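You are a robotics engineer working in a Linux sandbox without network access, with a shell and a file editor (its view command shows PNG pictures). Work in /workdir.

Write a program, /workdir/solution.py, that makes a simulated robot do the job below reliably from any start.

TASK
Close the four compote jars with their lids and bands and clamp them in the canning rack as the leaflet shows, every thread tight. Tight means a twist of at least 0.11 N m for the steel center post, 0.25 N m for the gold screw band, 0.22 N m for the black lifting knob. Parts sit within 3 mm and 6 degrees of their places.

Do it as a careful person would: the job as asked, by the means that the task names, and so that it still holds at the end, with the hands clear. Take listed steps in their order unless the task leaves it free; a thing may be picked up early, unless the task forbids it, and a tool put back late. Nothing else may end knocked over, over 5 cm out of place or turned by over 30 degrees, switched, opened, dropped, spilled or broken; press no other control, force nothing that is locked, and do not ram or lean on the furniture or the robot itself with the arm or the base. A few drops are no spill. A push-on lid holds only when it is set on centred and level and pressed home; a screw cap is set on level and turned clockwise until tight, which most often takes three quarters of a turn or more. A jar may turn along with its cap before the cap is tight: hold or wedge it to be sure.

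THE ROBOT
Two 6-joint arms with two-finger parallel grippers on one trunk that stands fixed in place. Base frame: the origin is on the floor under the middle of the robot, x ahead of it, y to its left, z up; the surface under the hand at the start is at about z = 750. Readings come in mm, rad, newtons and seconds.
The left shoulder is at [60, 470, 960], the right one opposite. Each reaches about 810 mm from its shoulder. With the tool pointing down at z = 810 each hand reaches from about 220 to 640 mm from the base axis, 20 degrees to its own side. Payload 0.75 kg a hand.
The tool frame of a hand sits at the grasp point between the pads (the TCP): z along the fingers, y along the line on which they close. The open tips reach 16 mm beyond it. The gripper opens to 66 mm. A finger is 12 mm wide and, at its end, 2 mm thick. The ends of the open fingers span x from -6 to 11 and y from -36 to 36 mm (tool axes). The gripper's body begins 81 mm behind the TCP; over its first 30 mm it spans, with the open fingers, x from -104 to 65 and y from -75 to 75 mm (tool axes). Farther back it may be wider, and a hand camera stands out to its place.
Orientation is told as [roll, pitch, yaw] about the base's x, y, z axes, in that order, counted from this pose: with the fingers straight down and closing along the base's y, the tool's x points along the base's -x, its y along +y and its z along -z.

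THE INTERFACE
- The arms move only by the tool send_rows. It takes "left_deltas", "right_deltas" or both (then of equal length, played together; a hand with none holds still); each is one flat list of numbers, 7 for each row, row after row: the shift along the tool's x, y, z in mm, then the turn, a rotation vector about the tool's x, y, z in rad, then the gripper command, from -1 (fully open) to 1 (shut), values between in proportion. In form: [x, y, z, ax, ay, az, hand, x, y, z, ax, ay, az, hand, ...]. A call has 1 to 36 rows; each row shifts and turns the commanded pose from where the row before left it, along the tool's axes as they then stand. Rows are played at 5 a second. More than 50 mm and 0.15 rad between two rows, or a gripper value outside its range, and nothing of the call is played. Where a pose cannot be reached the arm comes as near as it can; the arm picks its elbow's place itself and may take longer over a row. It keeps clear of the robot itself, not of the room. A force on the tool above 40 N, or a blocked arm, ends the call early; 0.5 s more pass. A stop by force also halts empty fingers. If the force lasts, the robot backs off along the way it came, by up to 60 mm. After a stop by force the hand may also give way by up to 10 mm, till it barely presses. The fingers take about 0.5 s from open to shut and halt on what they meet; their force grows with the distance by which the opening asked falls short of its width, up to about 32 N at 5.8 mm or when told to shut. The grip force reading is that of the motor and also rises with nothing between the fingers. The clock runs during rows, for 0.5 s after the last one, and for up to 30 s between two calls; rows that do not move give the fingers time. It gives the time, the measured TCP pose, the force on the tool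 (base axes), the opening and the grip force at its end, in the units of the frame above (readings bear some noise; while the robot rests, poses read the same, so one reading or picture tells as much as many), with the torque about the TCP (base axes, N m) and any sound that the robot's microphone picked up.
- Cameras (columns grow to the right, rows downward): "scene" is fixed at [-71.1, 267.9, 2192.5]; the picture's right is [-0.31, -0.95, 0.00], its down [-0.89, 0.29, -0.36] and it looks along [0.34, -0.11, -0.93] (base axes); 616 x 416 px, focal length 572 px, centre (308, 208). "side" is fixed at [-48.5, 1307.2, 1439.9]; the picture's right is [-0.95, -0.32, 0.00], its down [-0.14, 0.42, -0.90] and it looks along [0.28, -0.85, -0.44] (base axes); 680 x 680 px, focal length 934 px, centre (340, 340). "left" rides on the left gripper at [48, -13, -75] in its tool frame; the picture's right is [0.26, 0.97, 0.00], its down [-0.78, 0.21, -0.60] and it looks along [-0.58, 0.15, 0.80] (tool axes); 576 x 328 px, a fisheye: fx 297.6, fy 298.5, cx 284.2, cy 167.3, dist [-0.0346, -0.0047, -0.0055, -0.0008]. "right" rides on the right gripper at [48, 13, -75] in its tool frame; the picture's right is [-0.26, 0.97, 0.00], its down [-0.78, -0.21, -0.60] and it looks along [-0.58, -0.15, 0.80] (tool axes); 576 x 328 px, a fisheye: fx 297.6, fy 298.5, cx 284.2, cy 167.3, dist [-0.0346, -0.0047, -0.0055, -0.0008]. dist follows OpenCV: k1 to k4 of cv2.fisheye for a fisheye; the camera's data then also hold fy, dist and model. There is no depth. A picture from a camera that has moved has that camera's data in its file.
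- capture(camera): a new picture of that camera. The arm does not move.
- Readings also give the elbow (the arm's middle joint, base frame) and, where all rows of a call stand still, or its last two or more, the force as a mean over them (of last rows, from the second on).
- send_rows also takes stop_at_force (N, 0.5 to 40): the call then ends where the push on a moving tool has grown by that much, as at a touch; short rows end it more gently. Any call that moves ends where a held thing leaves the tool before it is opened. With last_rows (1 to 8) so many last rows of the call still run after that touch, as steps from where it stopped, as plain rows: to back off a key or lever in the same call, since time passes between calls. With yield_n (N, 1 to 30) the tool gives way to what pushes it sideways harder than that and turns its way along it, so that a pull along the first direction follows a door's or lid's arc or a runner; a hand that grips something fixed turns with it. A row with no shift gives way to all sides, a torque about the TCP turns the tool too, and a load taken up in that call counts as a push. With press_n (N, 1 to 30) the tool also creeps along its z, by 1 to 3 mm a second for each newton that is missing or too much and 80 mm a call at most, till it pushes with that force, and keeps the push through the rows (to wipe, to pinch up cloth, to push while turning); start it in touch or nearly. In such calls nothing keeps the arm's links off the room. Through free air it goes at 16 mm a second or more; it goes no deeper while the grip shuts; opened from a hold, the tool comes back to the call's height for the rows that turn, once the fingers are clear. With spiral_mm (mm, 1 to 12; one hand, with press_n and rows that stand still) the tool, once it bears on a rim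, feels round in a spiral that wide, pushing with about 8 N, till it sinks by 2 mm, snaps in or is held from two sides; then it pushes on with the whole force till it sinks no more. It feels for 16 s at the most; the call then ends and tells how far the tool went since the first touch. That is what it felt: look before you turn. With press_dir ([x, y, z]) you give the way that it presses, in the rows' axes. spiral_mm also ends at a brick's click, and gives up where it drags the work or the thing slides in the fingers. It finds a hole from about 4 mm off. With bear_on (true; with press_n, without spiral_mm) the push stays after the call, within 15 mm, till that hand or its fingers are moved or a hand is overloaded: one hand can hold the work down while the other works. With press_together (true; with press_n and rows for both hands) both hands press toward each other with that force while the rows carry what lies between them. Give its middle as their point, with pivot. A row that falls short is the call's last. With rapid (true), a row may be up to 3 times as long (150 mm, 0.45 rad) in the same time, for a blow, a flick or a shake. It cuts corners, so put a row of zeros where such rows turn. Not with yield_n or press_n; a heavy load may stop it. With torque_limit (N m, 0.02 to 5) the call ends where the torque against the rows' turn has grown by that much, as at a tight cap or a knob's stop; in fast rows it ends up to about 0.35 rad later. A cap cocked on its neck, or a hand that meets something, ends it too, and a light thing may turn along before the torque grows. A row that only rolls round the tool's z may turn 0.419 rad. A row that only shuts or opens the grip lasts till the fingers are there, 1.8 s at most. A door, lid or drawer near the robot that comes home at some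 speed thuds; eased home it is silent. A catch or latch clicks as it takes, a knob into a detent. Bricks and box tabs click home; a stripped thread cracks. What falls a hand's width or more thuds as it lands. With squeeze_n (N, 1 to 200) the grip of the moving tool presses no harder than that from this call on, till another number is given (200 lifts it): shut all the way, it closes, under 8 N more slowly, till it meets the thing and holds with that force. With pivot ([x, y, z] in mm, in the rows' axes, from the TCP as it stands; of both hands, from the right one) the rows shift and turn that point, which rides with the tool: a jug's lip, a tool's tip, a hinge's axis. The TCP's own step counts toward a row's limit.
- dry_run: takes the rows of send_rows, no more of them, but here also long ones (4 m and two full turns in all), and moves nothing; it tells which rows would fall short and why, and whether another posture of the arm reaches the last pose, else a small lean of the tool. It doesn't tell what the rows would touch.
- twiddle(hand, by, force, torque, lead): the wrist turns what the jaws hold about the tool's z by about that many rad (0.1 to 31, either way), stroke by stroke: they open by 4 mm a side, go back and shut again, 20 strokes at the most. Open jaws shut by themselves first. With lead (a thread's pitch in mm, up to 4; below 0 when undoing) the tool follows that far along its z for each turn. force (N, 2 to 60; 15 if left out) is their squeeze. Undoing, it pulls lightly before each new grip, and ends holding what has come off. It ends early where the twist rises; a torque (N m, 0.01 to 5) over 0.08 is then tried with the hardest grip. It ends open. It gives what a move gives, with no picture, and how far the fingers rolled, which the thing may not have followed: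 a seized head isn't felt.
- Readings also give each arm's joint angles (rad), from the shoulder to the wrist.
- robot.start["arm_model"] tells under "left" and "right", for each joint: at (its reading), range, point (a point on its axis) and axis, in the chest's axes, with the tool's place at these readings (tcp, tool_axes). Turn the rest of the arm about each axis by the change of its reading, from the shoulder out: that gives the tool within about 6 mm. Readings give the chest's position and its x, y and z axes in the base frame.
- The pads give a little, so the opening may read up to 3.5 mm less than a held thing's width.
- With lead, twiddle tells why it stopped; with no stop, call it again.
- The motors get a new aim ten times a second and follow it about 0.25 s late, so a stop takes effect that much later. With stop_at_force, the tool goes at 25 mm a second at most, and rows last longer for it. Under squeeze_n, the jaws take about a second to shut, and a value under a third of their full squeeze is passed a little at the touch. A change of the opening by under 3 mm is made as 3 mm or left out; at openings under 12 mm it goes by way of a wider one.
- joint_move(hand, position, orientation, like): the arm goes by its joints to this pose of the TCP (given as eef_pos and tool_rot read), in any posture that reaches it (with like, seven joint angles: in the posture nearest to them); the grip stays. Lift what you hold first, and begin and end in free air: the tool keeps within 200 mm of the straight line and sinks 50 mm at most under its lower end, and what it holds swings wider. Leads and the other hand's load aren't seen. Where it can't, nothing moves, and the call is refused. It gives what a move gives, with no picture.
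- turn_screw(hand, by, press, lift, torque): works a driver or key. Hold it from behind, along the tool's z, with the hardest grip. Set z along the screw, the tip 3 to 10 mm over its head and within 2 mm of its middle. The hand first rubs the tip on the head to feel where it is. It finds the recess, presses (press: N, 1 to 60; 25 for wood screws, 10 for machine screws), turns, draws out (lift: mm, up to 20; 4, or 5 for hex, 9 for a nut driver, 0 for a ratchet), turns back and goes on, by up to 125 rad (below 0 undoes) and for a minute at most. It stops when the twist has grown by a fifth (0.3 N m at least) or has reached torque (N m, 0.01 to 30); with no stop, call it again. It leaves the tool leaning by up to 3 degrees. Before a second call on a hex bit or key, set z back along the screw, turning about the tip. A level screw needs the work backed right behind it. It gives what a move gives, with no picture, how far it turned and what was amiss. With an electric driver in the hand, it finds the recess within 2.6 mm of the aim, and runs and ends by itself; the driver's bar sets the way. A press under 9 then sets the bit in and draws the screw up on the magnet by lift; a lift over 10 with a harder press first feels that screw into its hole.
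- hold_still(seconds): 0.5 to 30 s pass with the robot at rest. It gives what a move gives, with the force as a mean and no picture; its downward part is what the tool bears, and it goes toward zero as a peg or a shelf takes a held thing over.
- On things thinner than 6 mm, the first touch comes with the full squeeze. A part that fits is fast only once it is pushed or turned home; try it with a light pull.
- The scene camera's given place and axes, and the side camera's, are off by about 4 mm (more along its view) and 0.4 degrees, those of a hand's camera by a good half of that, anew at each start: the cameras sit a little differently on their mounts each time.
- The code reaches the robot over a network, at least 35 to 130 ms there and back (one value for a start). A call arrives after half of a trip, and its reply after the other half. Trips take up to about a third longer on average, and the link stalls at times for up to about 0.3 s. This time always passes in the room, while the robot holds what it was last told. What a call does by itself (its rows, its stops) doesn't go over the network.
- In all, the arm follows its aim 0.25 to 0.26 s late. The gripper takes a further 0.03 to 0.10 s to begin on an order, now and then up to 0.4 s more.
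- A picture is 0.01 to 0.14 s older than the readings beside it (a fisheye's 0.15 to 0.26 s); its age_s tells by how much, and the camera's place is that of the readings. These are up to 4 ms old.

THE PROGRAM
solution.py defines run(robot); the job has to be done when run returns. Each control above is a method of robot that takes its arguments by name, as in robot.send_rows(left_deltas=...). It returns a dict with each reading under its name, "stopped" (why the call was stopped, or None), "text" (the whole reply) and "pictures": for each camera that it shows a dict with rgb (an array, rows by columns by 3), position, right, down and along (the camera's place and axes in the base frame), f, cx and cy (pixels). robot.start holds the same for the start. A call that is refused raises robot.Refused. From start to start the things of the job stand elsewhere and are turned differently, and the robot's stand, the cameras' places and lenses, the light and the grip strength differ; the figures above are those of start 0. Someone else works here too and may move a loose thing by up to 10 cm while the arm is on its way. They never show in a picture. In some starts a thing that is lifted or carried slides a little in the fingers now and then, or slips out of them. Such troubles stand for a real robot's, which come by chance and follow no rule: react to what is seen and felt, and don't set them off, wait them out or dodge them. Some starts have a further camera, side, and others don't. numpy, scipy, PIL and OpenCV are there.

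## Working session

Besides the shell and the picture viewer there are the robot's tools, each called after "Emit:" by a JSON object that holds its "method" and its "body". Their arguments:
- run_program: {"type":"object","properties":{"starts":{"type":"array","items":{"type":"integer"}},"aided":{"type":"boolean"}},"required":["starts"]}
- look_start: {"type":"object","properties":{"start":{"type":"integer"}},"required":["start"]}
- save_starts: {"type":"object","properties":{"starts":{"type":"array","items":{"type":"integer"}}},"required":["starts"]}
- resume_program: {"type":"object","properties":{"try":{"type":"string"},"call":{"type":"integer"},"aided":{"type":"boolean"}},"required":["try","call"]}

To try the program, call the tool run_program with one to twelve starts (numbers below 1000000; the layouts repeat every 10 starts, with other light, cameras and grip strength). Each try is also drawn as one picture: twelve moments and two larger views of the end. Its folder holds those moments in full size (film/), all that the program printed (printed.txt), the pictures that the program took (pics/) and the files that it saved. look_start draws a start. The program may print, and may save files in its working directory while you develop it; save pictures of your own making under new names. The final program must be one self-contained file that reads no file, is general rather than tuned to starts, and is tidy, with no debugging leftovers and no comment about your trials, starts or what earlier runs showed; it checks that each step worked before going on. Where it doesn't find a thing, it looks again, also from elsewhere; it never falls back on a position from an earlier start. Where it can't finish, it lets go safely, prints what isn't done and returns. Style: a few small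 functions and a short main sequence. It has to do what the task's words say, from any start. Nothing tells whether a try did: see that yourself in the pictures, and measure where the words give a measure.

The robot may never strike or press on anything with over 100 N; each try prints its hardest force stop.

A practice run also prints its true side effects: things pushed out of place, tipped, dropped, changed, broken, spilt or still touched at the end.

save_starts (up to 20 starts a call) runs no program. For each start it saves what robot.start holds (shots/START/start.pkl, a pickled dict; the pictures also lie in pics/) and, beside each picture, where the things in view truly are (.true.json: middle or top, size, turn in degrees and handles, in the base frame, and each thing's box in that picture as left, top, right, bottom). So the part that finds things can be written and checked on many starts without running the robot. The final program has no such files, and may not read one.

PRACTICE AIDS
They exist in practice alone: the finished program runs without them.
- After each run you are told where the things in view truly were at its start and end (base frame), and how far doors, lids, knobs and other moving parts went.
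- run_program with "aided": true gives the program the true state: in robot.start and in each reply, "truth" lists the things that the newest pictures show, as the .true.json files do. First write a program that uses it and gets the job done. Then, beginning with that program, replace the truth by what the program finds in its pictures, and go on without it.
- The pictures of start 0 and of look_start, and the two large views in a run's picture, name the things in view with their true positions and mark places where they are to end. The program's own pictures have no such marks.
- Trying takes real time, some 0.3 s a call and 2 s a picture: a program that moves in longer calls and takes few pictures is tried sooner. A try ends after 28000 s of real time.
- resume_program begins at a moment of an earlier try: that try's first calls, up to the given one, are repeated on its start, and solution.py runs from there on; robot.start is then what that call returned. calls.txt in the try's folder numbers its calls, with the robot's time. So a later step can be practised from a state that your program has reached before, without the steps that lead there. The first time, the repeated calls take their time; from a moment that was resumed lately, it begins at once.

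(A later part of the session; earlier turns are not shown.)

Emit:
{"method": "run_program", "body": {"starts": [110,111,112,113,114,115,116,117,118,119]}}

```text
start 110: the program ran to its end; ended at 2123 s after 1324 calls; force stops 0; side effects: none; picture: runs/021_start110/film.png
truly, at the start (base frame, mm): apple compote jar middle [665.0, 163.0, 775.0], turned -96.0 degrees; glass jar lid middle [439.0, -73.0, 769.0], turned 128.0 degrees; blueberry compote jar middle [374.0, 544.0, 793.0], turned -70.0 degrees; glass jar lid middle [260.0, 181.0, 765.0], turned -81.0 degrees; apple compote jar middle [414.0, 300.0, 793.0], turned 28.0 degrees; glass jar lid middle [284.0, -42.0, 769.0], turned 140.0 degrees; blueberry compote jar middle [326.0, 285.0, 793.0], turned 56.0 degrees; glass jar lid middle [284.0, -254.0, 769.0], turned 4.0 degrees; hold-down plate middle [570.0, 380.0, 769.0], turned 67.0 degrees; red collar middle [279.0, 16.0, 768.0], turned 108.0 degrees; steel center post middle [328.0, 70.0, 810.0], turned -90.0 degrees; gold screw band middle [511.0, -141.0, 772.0], turned 88.0 degrees; gold screw band middle [542.0, -250.0, 772.0], turned -64.0 degrees; gold screw band middle [364.0, -15.0, 772.0], turned -99.0 degrees; gold screw band middle [341.0, -180.0, 772.0], turned 64.0 degrees; black lifting knob middle [572.0, -124.0, 774.0], turned 73.0 degrees
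truly, at the end (base frame, mm): apple compote jar middle [451.0, 90.0, 798.0], turned -97.0 degrees; glass jar lid middle [401.0, 147.0, 830.0], turned -122.0 degrees; blueberry compote jar middle [402.0, 147.0, 798.0], turned -67.0 degrees; glass jar lid middle [508.0, 139.0, 830.0], turned -57.0 degrees; apple compote jar middle [459.0, 196.0, 798.0], turned -37.0 degrees; glass jar lid middle [458.0, 196.0, 830.0], turned -133.0 degrees; blueberry compote jar middle [508.0, 140.0, 798.0], turned -66.0 degrees; glass jar lid middle [451.0, 91.0, 830.0], turned 64.0 degrees; hold-down plate middle [454.0, 144.0, 850.0], turned 86.0 degrees; red collar middle [454.0, 143.0, 864.0], turned 167.0 degrees; steel center post middle [455.0, 143.0, 830.0], turned 27.0 degrees; gold screw band middle [402.0, 147.0, 829.0], turned 127.0 degrees; gold screw band middle [451.0, 90.0, 829.0], turned -160.0 degrees; gold screw band middle [508.0, 140.0, 829.0], turned -93.0 degrees; gold screw band middle [459.0, 196.0, 829.0], turned -6.0 degrees; black lifting knob middle [455.0, 143.0, 883.0], turned 132.0 degrees
the jar has slid in the fingers: trying again
the jar is not held as it should be
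The jars are closed and clamped in the rack.

start 111: the program ran to its end; ended at 2050 s after 1265 calls; force stops 0; side effects: none; picture: runs/021_start111/film.png
truly, at the start (base frame, mm): apple compote jar middle [282.0, 340.0, 793.0], turned 81.0 degrees; glass jar lid middle [260.0, 118.0, 765.0], turned -123.0 degrees; blueberry compote jar middle [297.0, 263.0, 793.0], turned 95.0 degrees; glass jar lid middle [296.0, -159.0, 769.0], turned -87.0 degrees; apple compote jar middle [291.0, 468.0, 793.0], turned 3.0 degrees; glass jar lid middle [542.0, -189.0, 769.0], turned -26.0 degrees; blueberry compote jar middle [540.0, 270.0, 793.0], turned -104.0 degrees; glass jar lid middle [502.0, -273.0, 769.0], turned 75.0 degrees; hold-down plate middle [521.0, 460.0, 769.0], turned -139.0 degrees; red collar middle [525.0, 12.0, 768.0], turned -18.0 degrees; steel center post middle [328.0, 70.0, 810.0], turned -90.0 degrees; gold screw band middle [421.0, -92.0, 772.0], turned -105.0 degrees; gold screw band middle [283.0, -304.0, 768.0], turned 0.0 degrees; gold screw band middle [418.0, -176.0, 772.0], turned -90.0 degrees; gold screw band middle [363.0, -271.0, 772.0], turned 25.0 degrees; black lifting knob middle [427.0, -6.0, 774.0], turned 0.0 degrees
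truly, at the end (base frame, mm): apple compote jar middle [462.0, 81.0, 798.0], turned 146.0 degrees; glass jar lid middle [515.0, 134.0, 830.0], turned -64.0 degrees; blueberry compote jar middle [516.0, 133.0, 798.0], turned -4.0 degrees; glass jar lid middle [465.0, 188.0, 830.0], turned -59.0 degrees; apple compote jar middle [464.0, 187.0, 798.0], turned -34.0 degrees; glass jar lid middle [410.0, 135.0, 830.0], turned 67.0 degrees; blueberry compote jar middle [410.0, 136.0, 798.0], turned -124.0 degrees; glass jar lid middle [461.0, 81.0, 830.0], turned -172.0 degrees; hold-down plate middle [463.0, 135.0, 850.0], turned 179.0 degrees; red collar middle [463.0, 134.0, 864.0], turned -24.0 degrees; steel center post middle [463.0, 134.0, 830.0], turned 30.0 degrees; gold screw band middle [516.0, 133.0, 829.0], turned -77.0 degrees; gold screw band middle [462.0, 81.0, 829.0], turned -96.0 degrees; gold screw band middle [464.0, 187.0, 829.0], turned -124.0 degrees; gold screw band middle [410.0, 136.0, 829.0], turned 28.0 degrees; black lifting knob middle [463.0, 134.0, 883.0], turned 76.0 degrees
The jars are closed and clamped in the rack.

start 112: the program ran to its end; ended at 1312 s after 659 calls; force stops 0; side effects: none; picture: runs/021_start112/film.png
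truly, at the start (base frame, mm): apple compote jar middle [470.0, 295.0, 793.0], turned -84.0 degrees; glass jar lid middle [335.0, -253.0, 769.0], turned -20.0 degrees; blueberry compote jar middle [340.0, -62.0, 793.0], turned -115.0 degrees; glass jar lid middle [478.0, -250.0, 769.0], turned 145.0 degrees; apple compote jar middle [357.0, 267.0, 793.0], turned -68.0 degrees; glass jar lid middle [310.0, -366.0, 765.0], turned -1.0 degrees; blueberry compote jar middle [483.0, 42.0, 793.0], turned -164.0 degrees; glass jar lid middle [352.0, -491.0, 769.0], turned -148.0 degrees; hold-down plate middle [646.0, 172.0, 769.0], turned 4.0 degrees; red collar middle [397.0, -266.0, 768.0], turned -168.0 degrees; steel center post middle [378.0, -180.0, 810.0], turned -90.0 degrees; gold screw band middle [564.0, -409.0, 772.0], turned 40.0 degrees; gold screw band middle [564.0, -500.0, 772.0], turned 19.0 degrees; gold screw band middle [419.0, -399.0, 772.0], turned 114.0 degrees; gold screw band middle [468.0, -504.0, 772.0], turned -90.0 degrees; black lifting knob middle [566.0, -328.0, 774.0], turned -148.0 degrees
truly, at the end (base frame, mm): apple compote jar middle [470.0, 295.0, 793.0], turned -84.0 degrees; glass jar lid middle [335.0, -253.0, 769.0], turned -20.0 degrees; blueberry compote jar middle [340.0, -62.0, 793.0], turned -115.0 degrees; glass jar lid middle [477.0, -308.0, 769.0], turned 145.0 degrees; apple compote jar middle [357.0, 267.0, 793.0], turned -68.0 degrees; glass jar lid middle [308.0, -366.0, 764.0], turned -1.0 degrees; blueberry compote jar middle [483.0, 42.0, 793.0], turned -164.0 degrees; glass jar lid middle [352.0, -491.0, 769.0], turned -148.0 degrees; hold-down plate middle [646.0, 172.0, 769.0], turned 4.0 degrees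; red collar middle [397.0, -266.0, 768.0], turned -168.0 degrees; steel center post middle [496.0, -216.0, 771.0], turned -143.0 degrees; gold screw band middle [564.0, -409.0, 772.0], turned 40.0 degrees; gold screw band middle [564.0, -500.0, 772.0], turned 19.0 degrees; gold screw band middle [419.0, -399.0, 772.0], turned 114.0 degrees; gold screw band middle [468.0, -504.0, 772.0], turned -90.0 degrees; black lifting knob middle [566.0, -328.0, 774.0], turned -148.0 degrees
the post is not held as it should be: trying again
the post is not seen between the fingers: trying again
the post is not on its seat: trying again
the post is not seen between the fingers: trying again
the post is not on its seat: trying again
the post is not seen between the fingers: trying again
the post is not on its seat: trying again
there is no way to move the post: trying again
Giving up: a step failed again and again. Not fitted: post, jar, jar, jar, jar, lid, lid, lid, lid, band, band, band, band, plate, collar, knob.

start 113: the program ran to its end; ended at 1956 s after 1196 calls; force stops 0; side effects: none; picture: runs/021_start113/film.png
truly, at the start (base frame, mm): apple compote jar middle [481.0, 287.0, 793.0], turned 119.0 degrees; glass jar lid middle [270.0, 73.0, 769.0], turned 132.0 degrees; blueberry compote jar middle [322.0, 252.0, 793.0], turned 99.0 degrees; glass jar lid middle [381.0, -39.0, 769.0], turned -1.0 degrees; apple compote jar middle [371.0, 517.0, 793.0], turned -88.0 degrees; glass jar lid middle [331.0, -150.0, 769.0], turned 95.0 degrees; blueberry compote jar middle [655.0, 251.0, 781.0], turned 97.0 degrees; glass jar lid middle [342.0, -269.0, 769.0], turned 108.0 degrees; hold-down plate middle [549.0, 453.0, 769.0], turned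 -57.0 degrees; red collar middle [258.0, 136.0, 762.0], turned 63.0 degrees; steel center post middle [328.0, 70.0, 810.0], turned -90.0 degrees; gold screw band middle [272.0, -4.0, 772.0], turned -96.0 degrees; gold screw band middle [457.0, -48.0, 772.0], turned -122.0 degrees; gold screw band middle [417.0, -134.0, 772.0], turned 107.0 degrees; gold screw band middle [519.0, -271.0, 772.0], turned 15.0 degrees; black lifting knob middle [582.0, -154.0, 774.0], turned -62.0 degrees
truly, at the end (base frame, mm): apple compote jar middle [465.0, 78.0, 798.0], turned -154.0 degrees; glass jar lid middle [520.0, 130.0, 830.0], turned -174.0 degrees; blueberry compote jar middle [520.0, 130.0, 798.0], turned -4.0 degrees; glass jar lid middle [467.0, 184.0, 830.0], turned 25.0 degrees; apple compote jar middle [468.0, 184.0, 798.0], turned -154.0 degrees; glass jar lid middle [414.0, 132.0, 830.0], turned 122.0 degrees; blueberry compote jar middle [414.0, 132.0, 798.0], turned 116.0 degrees; glass jar lid middle [465.0, 78.0, 830.0], turned -112.0 degrees; hold-down plate middle [467.0, 131.0, 850.0], turned -92.0 degrees; red collar middle [466.0, 131.0, 864.0], turned 158.0 degrees; steel center post middle [467.0, 131.0, 830.0], turned 29.0 degrees; gold screw band middle [520.0, 130.0, 829.0], turned -78.0 degrees; gold screw band middle [468.0, 184.0, 829.0], turned 145.0 degrees; gold screw band middle [414.0, 132.0, 829.0], turned 154.0 degrees; gold screw band middle [465.0, 78.0, 829.0], turned -67.0 degrees; black lifting knob middle [467.0, 131.0, 883.0], turned -60.0 degrees
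The jars are closed and clamped in the rack.

start 114: the program ran to its end; ended at 2074 s after 1245 calls; force stops 1, the hardest at 49 N; side effects: none; picture: runs/021_start114/film.png
truly, at the start (base frame, mm): apple compote jar middle [488.0, 130.0, 793.0], turned -80.0 degrees; glass jar lid middle [307.0, -27.0, 764.0], turned 20.0 degrees; blueberry compote jar middle [428.0, 214.0, 793.0], turned -157.0 degrees; glass jar lid middle [461.0, -179.0, 769.0], turned 103.0 degrees; apple compote jar middle [333.0, 369.0, 793.0], turned -119.0 degrees; glass jar lid middle [347.0, -405.0, 769.0], turned 11.0 degrees; blueberry compote jar middle [377.0, 107.0, 793.0], turned -130.0 degrees; glass jar lid middle [309.0, -195.0, 765.0], turned 171.0 degrees; hold-down plate middle [549.0, 342.0, 769.0], turned 90.0 degrees; red collar middle [308.0, -105.0, 762.0], turned -155.0 degrees; steel center post middle [378.0, -80.0, 810.0], turned -90.0 degrees; gold screw band middle [547.0, -388.0, 772.0], turned 146.0 degrees; gold screw band middle [452.0, -274.0, 772.0], turned 17.0 degrees; gold screw band middle [455.0, -354.0, 772.0], turned 1.0 degrees; gold screw band middle [544.0, -257.0, 772.0], turned 161.0 degrees; black lifting knob middle [611.0, -285.0, 774.0], turned 5.0 degrees
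truly, at the end (base frame, mm): apple compote jar middle [459.0, -100.0, 798.0], turned 150.0 degrees; glass jar lid middle [464.0, -206.0, 830.0], turned 87.0 degrees; blueberry compote jar middle [408.0, -155.0, 798.0], turned -120.0 degrees; glass jar lid middle [459.0, -100.0, 830.0], turned 42.0 degrees; apple compote jar middle [463.0, -206.0, 798.0], turned -150.0 degrees; glass jar lid middle [514.0, -151.0, 830.0], turned -5.0 degrees; blueberry compote jar middle [514.0, -151.0, 798.0], turned -60.0 degrees; glass jar lid middle [409.0, -155.0, 830.0], turned -95.0 degrees; hold-down plate middle [460.0, -153.0, 850.0], turned -87.0 degrees; red collar middle [461.0, -153.0, 864.0], turned -25.0 degrees; steel center post middle [461.0, -153.0, 830.0], turned 32.0 degrees; gold screw band middle [408.0, -155.0, 829.0], turned 94.0 degrees; gold screw band middle [459.0, -100.0, 829.0], turned 9.0 degrees; gold screw band middle [514.0, -151.0, 829.0], turned -65.0 degrees; gold screw band middle [463.0, -206.0, 829.0], turned -159.0 degrees; black lifting knob middle [461.0, -153.0, 883.0], turned 70.0 degrees
The jars are closed and clamped in the rack.

start 115: the program ran to its end; ended at 2081 s after 1215 calls; force stops 0; side effects: none; picture: runs/021_start115/film.png
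truly, at the start (base frame, mm): apple compote jar middle [597.0, 298.0, 793.0], turned -20.0 degrees; glass jar lid middle [259.0, 57.0, 765.0], turned 26.0 degrees; blueberry compote jar middle [428.0, 298.0, 793.0], turned 114.0 degrees; glass jar lid middle [260.0, 171.0, 765.0], turned -155.0 degrees; apple compote jar middle [326.0, 523.0, 793.0], turned 26.0 degrees; glass jar lid middle [545.0, -179.0, 769.0], turned 19.0 degrees; blueberry compote jar middle [294.0, 342.0, 793.0], turned 89.0 degrees; glass jar lid middle [323.0, -297.0, 765.0], turned 79.0 degrees; hold-down plate middle [499.0, 448.0, 769.0], turned -99.0 degrees; red collar middle [370.0, -38.0, 768.0], turned -124.0 degrees; steel center post middle [328.0, 70.0, 810.0], turned -90.0 degrees; gold screw band middle [456.0, 0.0, 772.0], turned -102.0 degrees; gold screw band middle [260.0, -100.0, 770.0], turned -1.0 degrees; gold screw band middle [514.0, -265.0, 772.0], turned 159.0 degrees; gold screw band middle [451.0, -157.0, 772.0], turned -171.0 degrees; black lifting knob middle [272.0, -32.0, 774.0], turned -137.0 degrees
truly, at the end (base frame, mm): apple compote jar middle [463.0, 82.0, 798.0], turned 27.0 degrees; glass jar lid middle [463.0, 187.0, 830.0], turned -86.0 degrees; blueberry compote jar middle [410.0, 135.0, 798.0], turned 177.0 degrees; glass jar lid middle [516.0, 135.0, 830.0], turned -98.0 degrees; apple compote jar middle [463.0, 188.0, 798.0], turned -33.0 degrees; glass jar lid middle [410.0, 135.0, 830.0], turned 64.0 degrees; blueberry compote jar middle [516.0, 135.0, 798.0], turned -63.0 degrees; glass jar lid middle [463.0, 82.0, 830.0], turned -98.0 degrees; hold-down plate middle [463.0, 135.0, 850.0], turned -90.0 degrees; red collar middle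 [463.0, 135.0, 864.0], turned -67.0 degrees; steel center post middle [463.0, 135.0, 830.0], turned 27.0 degrees; gold screw band middle [463.0, 188.0, 829.0], turned -168.0 degrees; gold screw band middle [516.0, 135.0, 829.0], turned -14.0 degrees; gold screw band middle [463.0, 82.0, 829.0], turned 66.0 degrees; gold screw band middle [410.0, 135.0, 829.0], turned -159.0 degrees; black lifting knob middle [463.0, 135.0, 883.0], turned -56.0 degrees
The jars are closed and clamped in the rack.

start 116: the program ran to its end; ended at 2518 s after 1406 calls; force stops 0; side effects: none; picture: runs/021_start116/film.png
truly, at the start (base frame, mm): apple compote jar middle [329.0, 104.0, 793.0], turned 117.0 degrees; glass jar lid middle [358.0, -362.0, 769.0], turned 24.0 degrees; blueberry compote jar middle [352.0, 316.0, 793.0], turned -66.0 degrees; glass jar lid middle [432.0, -189.0, 769.0], turned 165.0 degrees; apple compote jar middle [331.0, 416.0, 793.0], turned 149.0 degrees; glass jar lid middle [321.0, -189.0, 769.0], turned -91.0 degrees; blueberry compote jar middle [365.0, 231.0, 793.0], turned -164.0 degrees; glass jar lid middle [609.0, -308.0, 769.0], turned -102.0 degrees; hold-down plate middle [545.0, 254.0, 769.0], turned 113.0 degrees; red collar middle [359.0, -299.0, 768.0], turned -112.0 degrees; steel center post middle [378.0, -30.0, 810.0], turned -90.0 degrees; gold screw band middle [623.0, -98.0, 772.0], turned -96.0 degrees; gold screw band middle [564.0, -375.0, 772.0], turned 90.0 degrees; gold screw band middle [480.0, -404.0, 768.0], turned 104.0 degrees; gold screw band middle [559.0, -212.0, 772.0], turned -100.0 degrees; black lifting knob middle [536.0, -298.0, 774.0], turned 31.0 degrees
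truly, at the end (base frame, mm): apple compote jar middle [436.0, 64.0, 798.0], turned -155.0 degrees; glass jar lid middle [386.0, 119.0, 830.0], turned 81.0 degrees; blueberry compote jar middle [492.0, 115.0, 798.0], turned 175.0 degrees; glass jar lid middle [441.0, 171.0, 830.0], turned -163.0 degrees; apple compote jar middle [441.0, 170.0, 798.0], turned 85.0 degrees; glass jar lid middle [491.0, 115.0, 830.0], turned 17.0 degrees; blueberry compote jar middle [386.0, 119.0, 798.0], turned -125.0 degrees; glass jar lid middle [437.0, 64.0, 830.0], turned 85.0 degrees; hold-down plate middle [438.0, 118.0, 850.0], turned 177.0 degrees; red collar middle [438.0, 118.0, 864.0], turned -63.0 degrees; steel center post middle [439.0, 117.0, 830.0], turned 148.0 degrees; gold screw band middle [492.0, 115.0, 829.0], turned -49.0 degrees; gold screw band middle [436.0, 64.0, 829.0], turned 22.0 degrees; gold screw band middle [386.0, 119.0, 829.0], turned -106.0 degrees; gold screw band middle [441.0, 170.0, 829.0], turned 138.0 degrees; black lifting knob middle [439.0, 117.0, 883.0], turned 21.0 degrees
the jar is not where it was seen: trying again
the post has slid in the fingers: trying again
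The jars are closed and clamped in the rack.

start 117: the program ran to its end; ended at 1914 s after 1196 calls; force stops 0; side effects: none; picture: runs/021_start117/film.png
truly, at the start (base frame, mm): apple compote jar middle [319.0, -196.0, 793.0], turned -178.0 degrees; glass jar lid middle [440.0, 12.0, 769.0], turned 124.0 degrees; blueberry compote jar middle [410.0, 129.0, 793.0], turned -113.0 degrees; glass jar lid middle [360.0, -94.0, 769.0], turned 159.0 degrees; apple compote jar middle [320.0, 143.0, 793.0], turned -37.0 degrees; glass jar lid middle [536.0, -492.0, 769.0], turned 4.0 degrees; blueberry compote jar middle [492.0, 220.0, 793.0], turned -157.0 degrees; glass jar lid middle [350.0, -505.0, 769.0], turned 108.0 degrees; hold-down plate middle [651.0, 171.0, 769.0], turned -54.0 degrees; red collar middle [525.0, -347.0, 768.0], turned 13.0 degrees; steel center post middle [378.0, -180.0, 810.0], turned -90.0 degrees; gold screw band middle [508.0, -279.0, 772.0], turned 163.0 degrees; gold screw band middle [313.0, -312.0, 771.0], turned -89.0 degrees; gold screw band middle [592.0, -428.0, 772.0], turned -88.0 degrees; gold screw band middle [466.0, -458.0, 772.0], turned -176.0 degrees; black lifting knob middle [580.0, -331.0, 774.0], turned 60.0 degrees
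truly, at the end (base frame, mm): apple compote jar middle [487.0, -142.0, 798.0], turned 86.0 degrees; glass jar lid middle [484.0, -249.0, 830.0], turned 89.0 degrees; blueberry compote jar middle [538.0, -197.0, 798.0], turned -64.0 degrees; glass jar lid middle [432.0, -194.0, 830.0], turned 107.0 degrees; apple compote jar middle [484.0, -248.0, 798.0], turned -34.0 degrees; glass jar lid middle [487.0, -143.0, 830.0], turned -31.0 degrees; blueberry compote jar middle [432.0, -194.0, 798.0], turned 116.0 degrees; glass jar lid middle [539.0, -197.0, 830.0], turned 105.0 degrees; hold-down plate middle [485.0, -195.0, 850.0], turned 178.0 degrees; red collar middle [485.0, -195.0, 864.0], turned -5.0 degrees; steel center post middle [485.0, -195.0, 830.0], turned -172.0 degrees; gold screw band middle [432.0, -194.0, 829.0], turned 88.0 degrees; gold screw band middle [538.0, -197.0, 829.0], turned -147.0 degrees; gold screw band middle [484.0, -248.0, 829.0], turned -55.0 degrees; gold screw band middle [487.0, -142.0, 829.0], turned -136.0 degrees; black lifting knob middle [485.0, -195.0, 883.0], turned 114.0 degrees
The jars are closed and clamped in the rack.

start 118: the program ran to its end; ended at 2082 s after 1213 calls; force stops 0; side effects: none; picture: runs/021_start118/film.png
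truly, at the start (base frame, mm): apple compote jar middle [653.0, 405.0, 793.0], turned -156.0 degrees; glass jar lid middle [312.0, -198.0, 766.0], turned -98.0 degrees; blueberry compote jar middle [526.0, 528.0, 793.0], turned -6.0 degrees; glass jar lid middle [595.0, -86.0, 769.0], turned -179.0 degrees; apple compote jar middle [347.0, 202.0, 793.0], turned 36.0 degrees; glass jar lid middle [626.0, 35.0, 769.0], turned -156.0 degrees; blueberry compote jar middle [367.0, 391.0, 793.0], turned -142.0 degrees; glass jar lid middle [325.0, -107.0, 769.0], turned -164.0 degrees; hold-down plate middle [381.0, 598.0, 769.0], turned 87.0 degrees; red collar middle [466.0, 332.0, 768.0], turned -144.0 degrees; steel center post middle [378.0, 120.0, 810.0], turned -90.0 degrees; gold screw band middle [470.0, 10.0, 772.0], turned 9.0 degrees; gold screw band middle [338.0, 50.0, 772.0], turned 96.0 degrees; gold screw band middle [414.0, -138.0, 772.0], turned 82.0 degrees; gold screw band middle [516.0, -200.0, 772.0], turned 104.0 degrees; black lifting knob middle [588.0, -178.0, 774.0], turned -61.0 degrees
truly, at the end (base frame, mm): apple compote jar middle [496.0, 150.0, 798.0], turned -94.0 degrees; glass jar lid middle [444.0, 204.0, 830.0], turned 80.0 degrees; blueberry compote jar middle [445.0, 204.0, 798.0], turned -4.0 degrees; glass jar lid middle [496.0, 150.0, 830.0], turned -135.0 degrees; apple compote jar middle [499.0, 256.0, 798.0], turned 26.0 degrees; glass jar lid middle [499.0, 256.0, 830.0], turned -55.0 degrees; blueberry compote jar middle [551.0, 202.0, 798.0], turned 56.0 degrees; glass jar lid middle [550.0, 201.0, 830.0], turned -112.0 degrees; hold-down plate middle [498.0, 203.0, 850.0], turned 88.0 degrees; red collar middle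 [498.0, 203.0, 864.0], turned -132.0 degrees; steel center post middle [498.0, 203.0, 830.0], turned 28.0 degrees; gold screw band middle [499.0, 256.0, 829.0], turned -84.0 degrees; gold screw band middle [551.0, 202.0, 829.0], turned 104.0 degrees; gold screw band middle [445.0, 204.0, 829.0], turned 122.0 degrees; gold screw band middle [496.0, 150.0, 829.0], turned 15.0 degrees; black lifting knob middle [498.0, 203.0, 883.0], turned 28.0 degrees
The jars are closed and clamped in the rack.

start 119: the program ran to its end; ended at 2293 s after 1367 calls; force stops 0; side effects: none; picture: runs/021_start119/film.png
truly, at the start (base frame, mm): apple compote jar middle [464.0, 112.0, 793.0], turned -64.0 degrees; glass jar lid middle [310.0, -344.0, 765.0], turned 51.0 degrees; blueberry compote jar middle [350.0, 240.0, 793.0], turned -84.0 degrees; glass jar lid middle [309.0, -52.0, 764.0], turned 122.0 degrees; apple compote jar middle [595.0, 117.0, 793.0], turned 44.0 degrees; glass jar lid middle [623.0, -330.0, 769.0], turned -36.0 degrees; blueberry compote jar middle [369.0, 334.0, 793.0], turned 113.0 degrees; glass jar lid middle [346.0, -226.0, 769.0], turned 91.0 degrees; hold-down plate middle [593.0, 344.0, 769.0], turned 139.0 degrees; red collar middle [568.0, -144.0, 768.0], turned 114.0 degrees; steel center post middle [378.0, -80.0, 810.0], turned -90.0 degrees; gold screw band middle [468.0, -170.0, 772.0], turned -90.0 degrees; gold screw band middle [427.0, -280.0, 772.0], turned -124.0 degrees; gold screw band middle [574.0, -232.0, 772.0], turned -161.0 degrees; gold screw band middle [324.0, -448.0, 767.0], turned 93.0 degrees; black lifting knob middle [540.0, -453.0, 763.0], turned -95.0 degrees
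truly, at the end (base frame, mm): apple compote jar middle [448.0, -112.0, 798.0], turned 150.0 degrees; glass jar lid middle [503.0, -162.0, 830.0], turned 53.0 degrees; blueberry compote jar middle [504.0, -162.0, 798.0], turned 0.0 degrees; glass jar lid middle [398.0, -168.0, 830.0], turned -173.0 degrees; apple compote jar middle [454.0, -218.0, 798.0], turned -30.0 degrees; glass jar lid middle [453.0, -218.0, 830.0], turned -24.0 degrees; blueberry compote jar middle [398.0, -168.0, 798.0], turned 120.0 degrees; glass jar lid middle [448.0, -111.0, 830.0], turned 16.0 degrees; hold-down plate middle [450.0, -165.0, 850.0], turned 3.0 degrees; red collar middle [450.0, -164.0, 864.0], turned 78.0 degrees; steel center post middle [451.0, -165.0, 830.0], turned 33.0 degrees; gold screw band middle [398.0, -168.0, 829.0], turned -178.0 degrees; gold screw band middle [448.0, -112.0, 829.0], turned -129.0 degrees; gold screw band middle [454.0, -218.0, 829.0], turned -125.0 degrees; gold screw band middle [504.0, -162.0, 829.0], turned -12.0 degrees; black lifting knob middle [451.0, -165.0, 883.0], turned -98.0 degrees
the lid has slid in the fingers: trying again
The jars are closed and clamped in the rack.
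```

View /workdir/runs/021_start112/film.png

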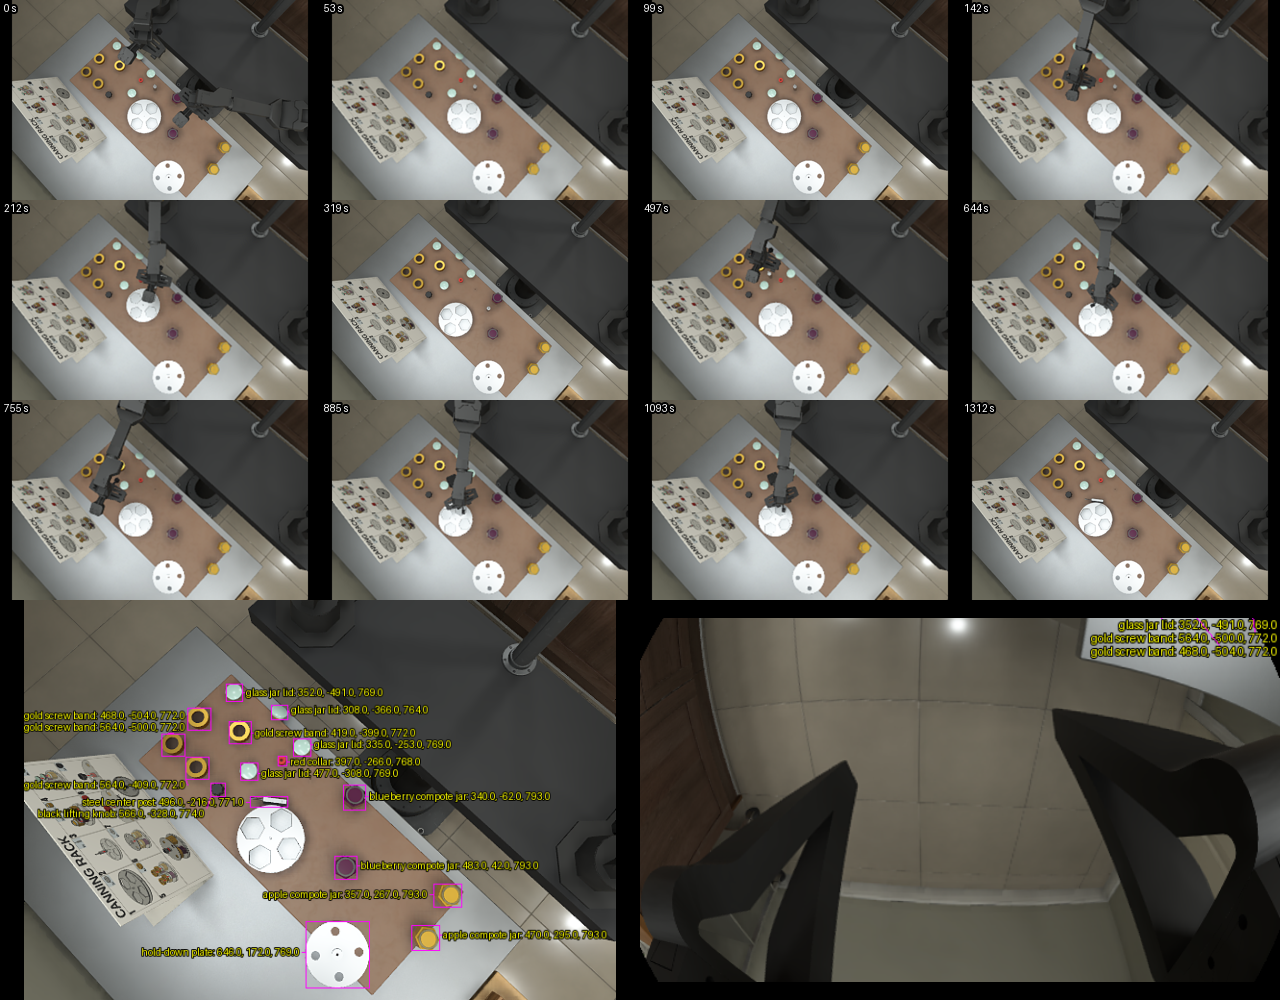

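```bash
cd /workdir; ls runs/021_start112; ls runs/021_start112/pics | wc -l; ls runs/021_start112/pics | head -8; sed -n 1,5p runs/021_start112/calls.txt | cut -c1-300; wc runs/021_start112/calls.txt
```

```text
calls.txt
film
film.png
pics
printed.txt
solution.py
228
000_left.json
000_left.png
000_right.json
000_right.png
000_scene.json
000_scene.png
000_side.json
000_side.png
1 1.1 s joint_move
2 8.7 s send_rows
3 9.6 s joint_move
4 14.5 s send_rows
5 14.7 s capture
  659  2636 14391 runs/021_start112/calls.txt
```

```bash
cd /workdir; ls runs/021_start112/pics/*.png | xargs -n1 basename | tr '\n' ' '; echo; awk '{printf "%s:%s:%s ", $1,$2,substr($4,1,4)} NR%12==0{print ""}' runs/021_start112/calls.txt | sed -n 5,22p; cat runs/021_start112/pics/030_right.json 2>/dev/null | head -30
```

```text
000_left.png 000_right.png 000_scene.png 000_side.png 007_scene.png 013_left.png 017_left.png 021_left.png 025_left.png 035_right.png 039_right.png 043_right.png 047_right.png 050_scene.png 051_scene.png 056_right.png 059_right.png 081_right.png 089_scene.png 094_right.png 108_right.png 111_right.png 115_right.png 118_right.png 121_scene.png 125_right.png 129_right.png 139_right.png 153_scene.png 157_right.png 161_right.png 164_right.png 172_right.png 181_right.png 183_scene.png 187_right.png 190_right.png 198_right.png 202_right.png 223_right.png 226_right.png 232_right.png 239_right.png 242_right.png 245_right.png 251_scene.png 255_right.png 258_right.png 262_right.png 270_right.png 279_right.png 282_right.png 284_scene.png 288_right.png 291_right.png 299_right.png 304_right.png 324_right.png 327_right.png 331_right.png 352_right.png 355_right.png 362_right.png 368_right.png 371_right.png 374_right.png 380_scene.png 384_right.png 387_right.png 390_right.png 402_right.png 410_right.png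 413_right.png 421_right.png 430_right.png 433_right.png 441_right.png 449_right.png 451_scene.png 455_right.png 458_right.png 466_right.png 469_right.png 481_right.png 484_right.png 488_right.png 501_right.png 505_right.png 509_right.png 529_right.png 532_right.png 536_right.png 554_right.png 557_right.png 561_right.png 580_right.png 583_right.png 587_right.png 606_right.png 610_right.png 614_right.png 633_right.png 636_right.png 641_right.png 660_right.png 663_right.png 669_right.png 683_right.png 689_right.png 692_right.png 695_right.png 700_scene.png 704_right.png 707_right.png 
49:116.7:send 50:117.8:send 51:119.2:send 52:120.3:send 53:121.3:send 54:122.8:send 55:124.3:send 56:125.4:send 57:126.4:send 58:127.9:send 59:129.4:send 60:130.8:send 
61:133.9:send 62:135.1:hold 63:135.2:capt 64:136.8:send 65:138.1:send 66:139.0:send 67:140.4:send 68:141.9:send 69:147.0:send 70:147.2:capt 71:149.6:join 72:157.3:send 
73:158.4:hold 74:158.6:capt 75:159.8:send 76:161.2:send 77:162.3:send 78:163.6:send 79:165.0:send 80:167.7:send 81:168.6:send 82:169.9:send 83:171.3:send 84:175.4:send 
85:176.6:hold 86:176.7:capt 87:182.2:send 88:183.4:hold 89:183.5:capt 90:187.3:send 91:188.4:hold 92:188.6:capt 93:192.3:send 94:193.5:hold 95:193.7:capt 96:200.6:send 
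97:201.4:capt 98:203.2:join 99:209.1:send 100:210.2:hold 101:210.4:capt 102:212.5:send 103:213.6:hold 104:213.8:capt 105:215.9:send 106:217.2:send 107:218.2:send 108:219.3:send 
109:220.8:send 110:227.6:send 111:231.3:send 112:232.5:hold 113:232.8:capt 114:235.6:send 115:237.1:send 116:238.3:send 117:239.2:send 118:240.4:send 119:242.6:send 120:243.4:send 
121:244.7:send 122:246.3:send 123:254.4:send 124:257.0:send 125:257.2:capt 126:258.2:join 127:264.7:send 128:265.9:hold 129:266.0:capt 130:270.5:send 131:271.6:hold 132:271.8:capt 
133:284.5:send 134:285.6:hold 135:285.8:capt 136:287.1:send 137:288.3:send 138:289.8:send 139:291.3:send 140:297.0:send 141:298.1:hold 142:298.3:capt 143:299.8:send 144:301.0:send 
145:301.9:send 146:303.2:send 147:305.2:send 148:310.0:send 149:311.1:hold 150:311.3:capt 151:319.1:send 152:319.3:capt 153:321.0:join 154:328.7:send 155:329.9:hold 156:330.0:capt 
157:332.1:send 158:333.2:hold 159:333.4:capt 160:335.2:send 161:337.2:send 162:338.5:send 163:340.0:send 164:346.8:send 165:347.9:hold 166:348.1:capt 167:349.7:send 168:351.2:send 
169:352.5:hold 170:352.6:capt 171:354.4:send 172:355.9:send 173:357.3:send 174:358.8:send 175:360.3:send 176:361.8:send 177:363.2:send 178:364.3:send 179:365.8:send 180:367.3:send 
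181:368.9:send 182:370.4:send 183:371.6:send 184:372.7:send 185:373.8:send 186:383.0:send 187:385.6:send 188:386.8:hold 189:387.0:capt 190:388.6:send 191:389.7:hold 192:389.9:capt 
193:391.4:send 194:392.5:send 195:393.7:send 196:398.3:send 197:399.5:hold 198:399.6:capt 199:401.1:send 200:402.4:send 201:404.1:send 202:410.5:send 203:411.7:hold 204:411.8:capt 
205:415.8:send 206:417.0:hold 207:417.1:capt 208:423.4:send 209:424.5:hold 210:424.7:capt 211:426.1:send 212:427.3:send 213:429.0:send 214:435.5:send 215:435.7:capt 216:436.8:join 
217:443.5:send 218:444.7:hold 219:444.8:capt 220:449.6:send 221:450.8:hold 222:451.0:capt 223:467.4:send 224:468.5:hold 225:468.7:capt 226:470.1:send 227:471.6:send 228:473.2:send 
229:474.7:send 230:476.1:send 231:483.0:send 232:484.2:hold 233:484.4:capt 234:485.8:send 235:487.1:send 236:488.0:send 237:489.3:send 238:491.4:send 239:497.5:send 240:498.6:hold 
241:498.8:capt 242:503.3:send 243:504.4:hold 244:504.6:capt 245:512.6:send 246:512.8:capt 247:514.4:join 248:519.1:send 249:520.3:hold 250:520.4:capt 251:522.7:send 252:523.8:hold 
253:524.0:capt 254:525.3:send 255:527.4:send 256:528.9:send 257:530.0:send 258:531.5:send 259:536.8:send 260:538.0:hold 261:538.2:capt 262:540.3:send 263:541.4:send 264:542.5:hold 
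```

```bash
cd /workdir; cat > tmp/mp.py <<'E'
import sys,cv2,numpy as np,glob
run,cols,scale=sys.argv[1],int(sys.argv[2]),float(sys.argv[3]);ims=[]
for n in sys.argv[4:]:
    f=glob.glob(f'/workdir/runs/{run}/pics/{int(n):03d}_*.png')[0];im=cv2.resize(cv2.imread(f),(int(576*scale),int(328*scale)),interpolation=cv2.INTER_AREA)
    cv2.putText(im,n,(4,16),0,0.55,(0,255,255),2);ims.append(im)
while len(ims)%cols: ims.append(0*ims[0])
cv2.imwrite('/workdir/tmp/a.png',np.vstack([np.hstack(ims[i:i+cols]) for i in range(0,len(ims),cols)]))
E
python3 tmp/mp.py 021_start112 4 0.7 121 125 129 139 153 157 161 164 172 181 183 187 190 198 202 223 226 232 239 242
```

```text
(no output)
```

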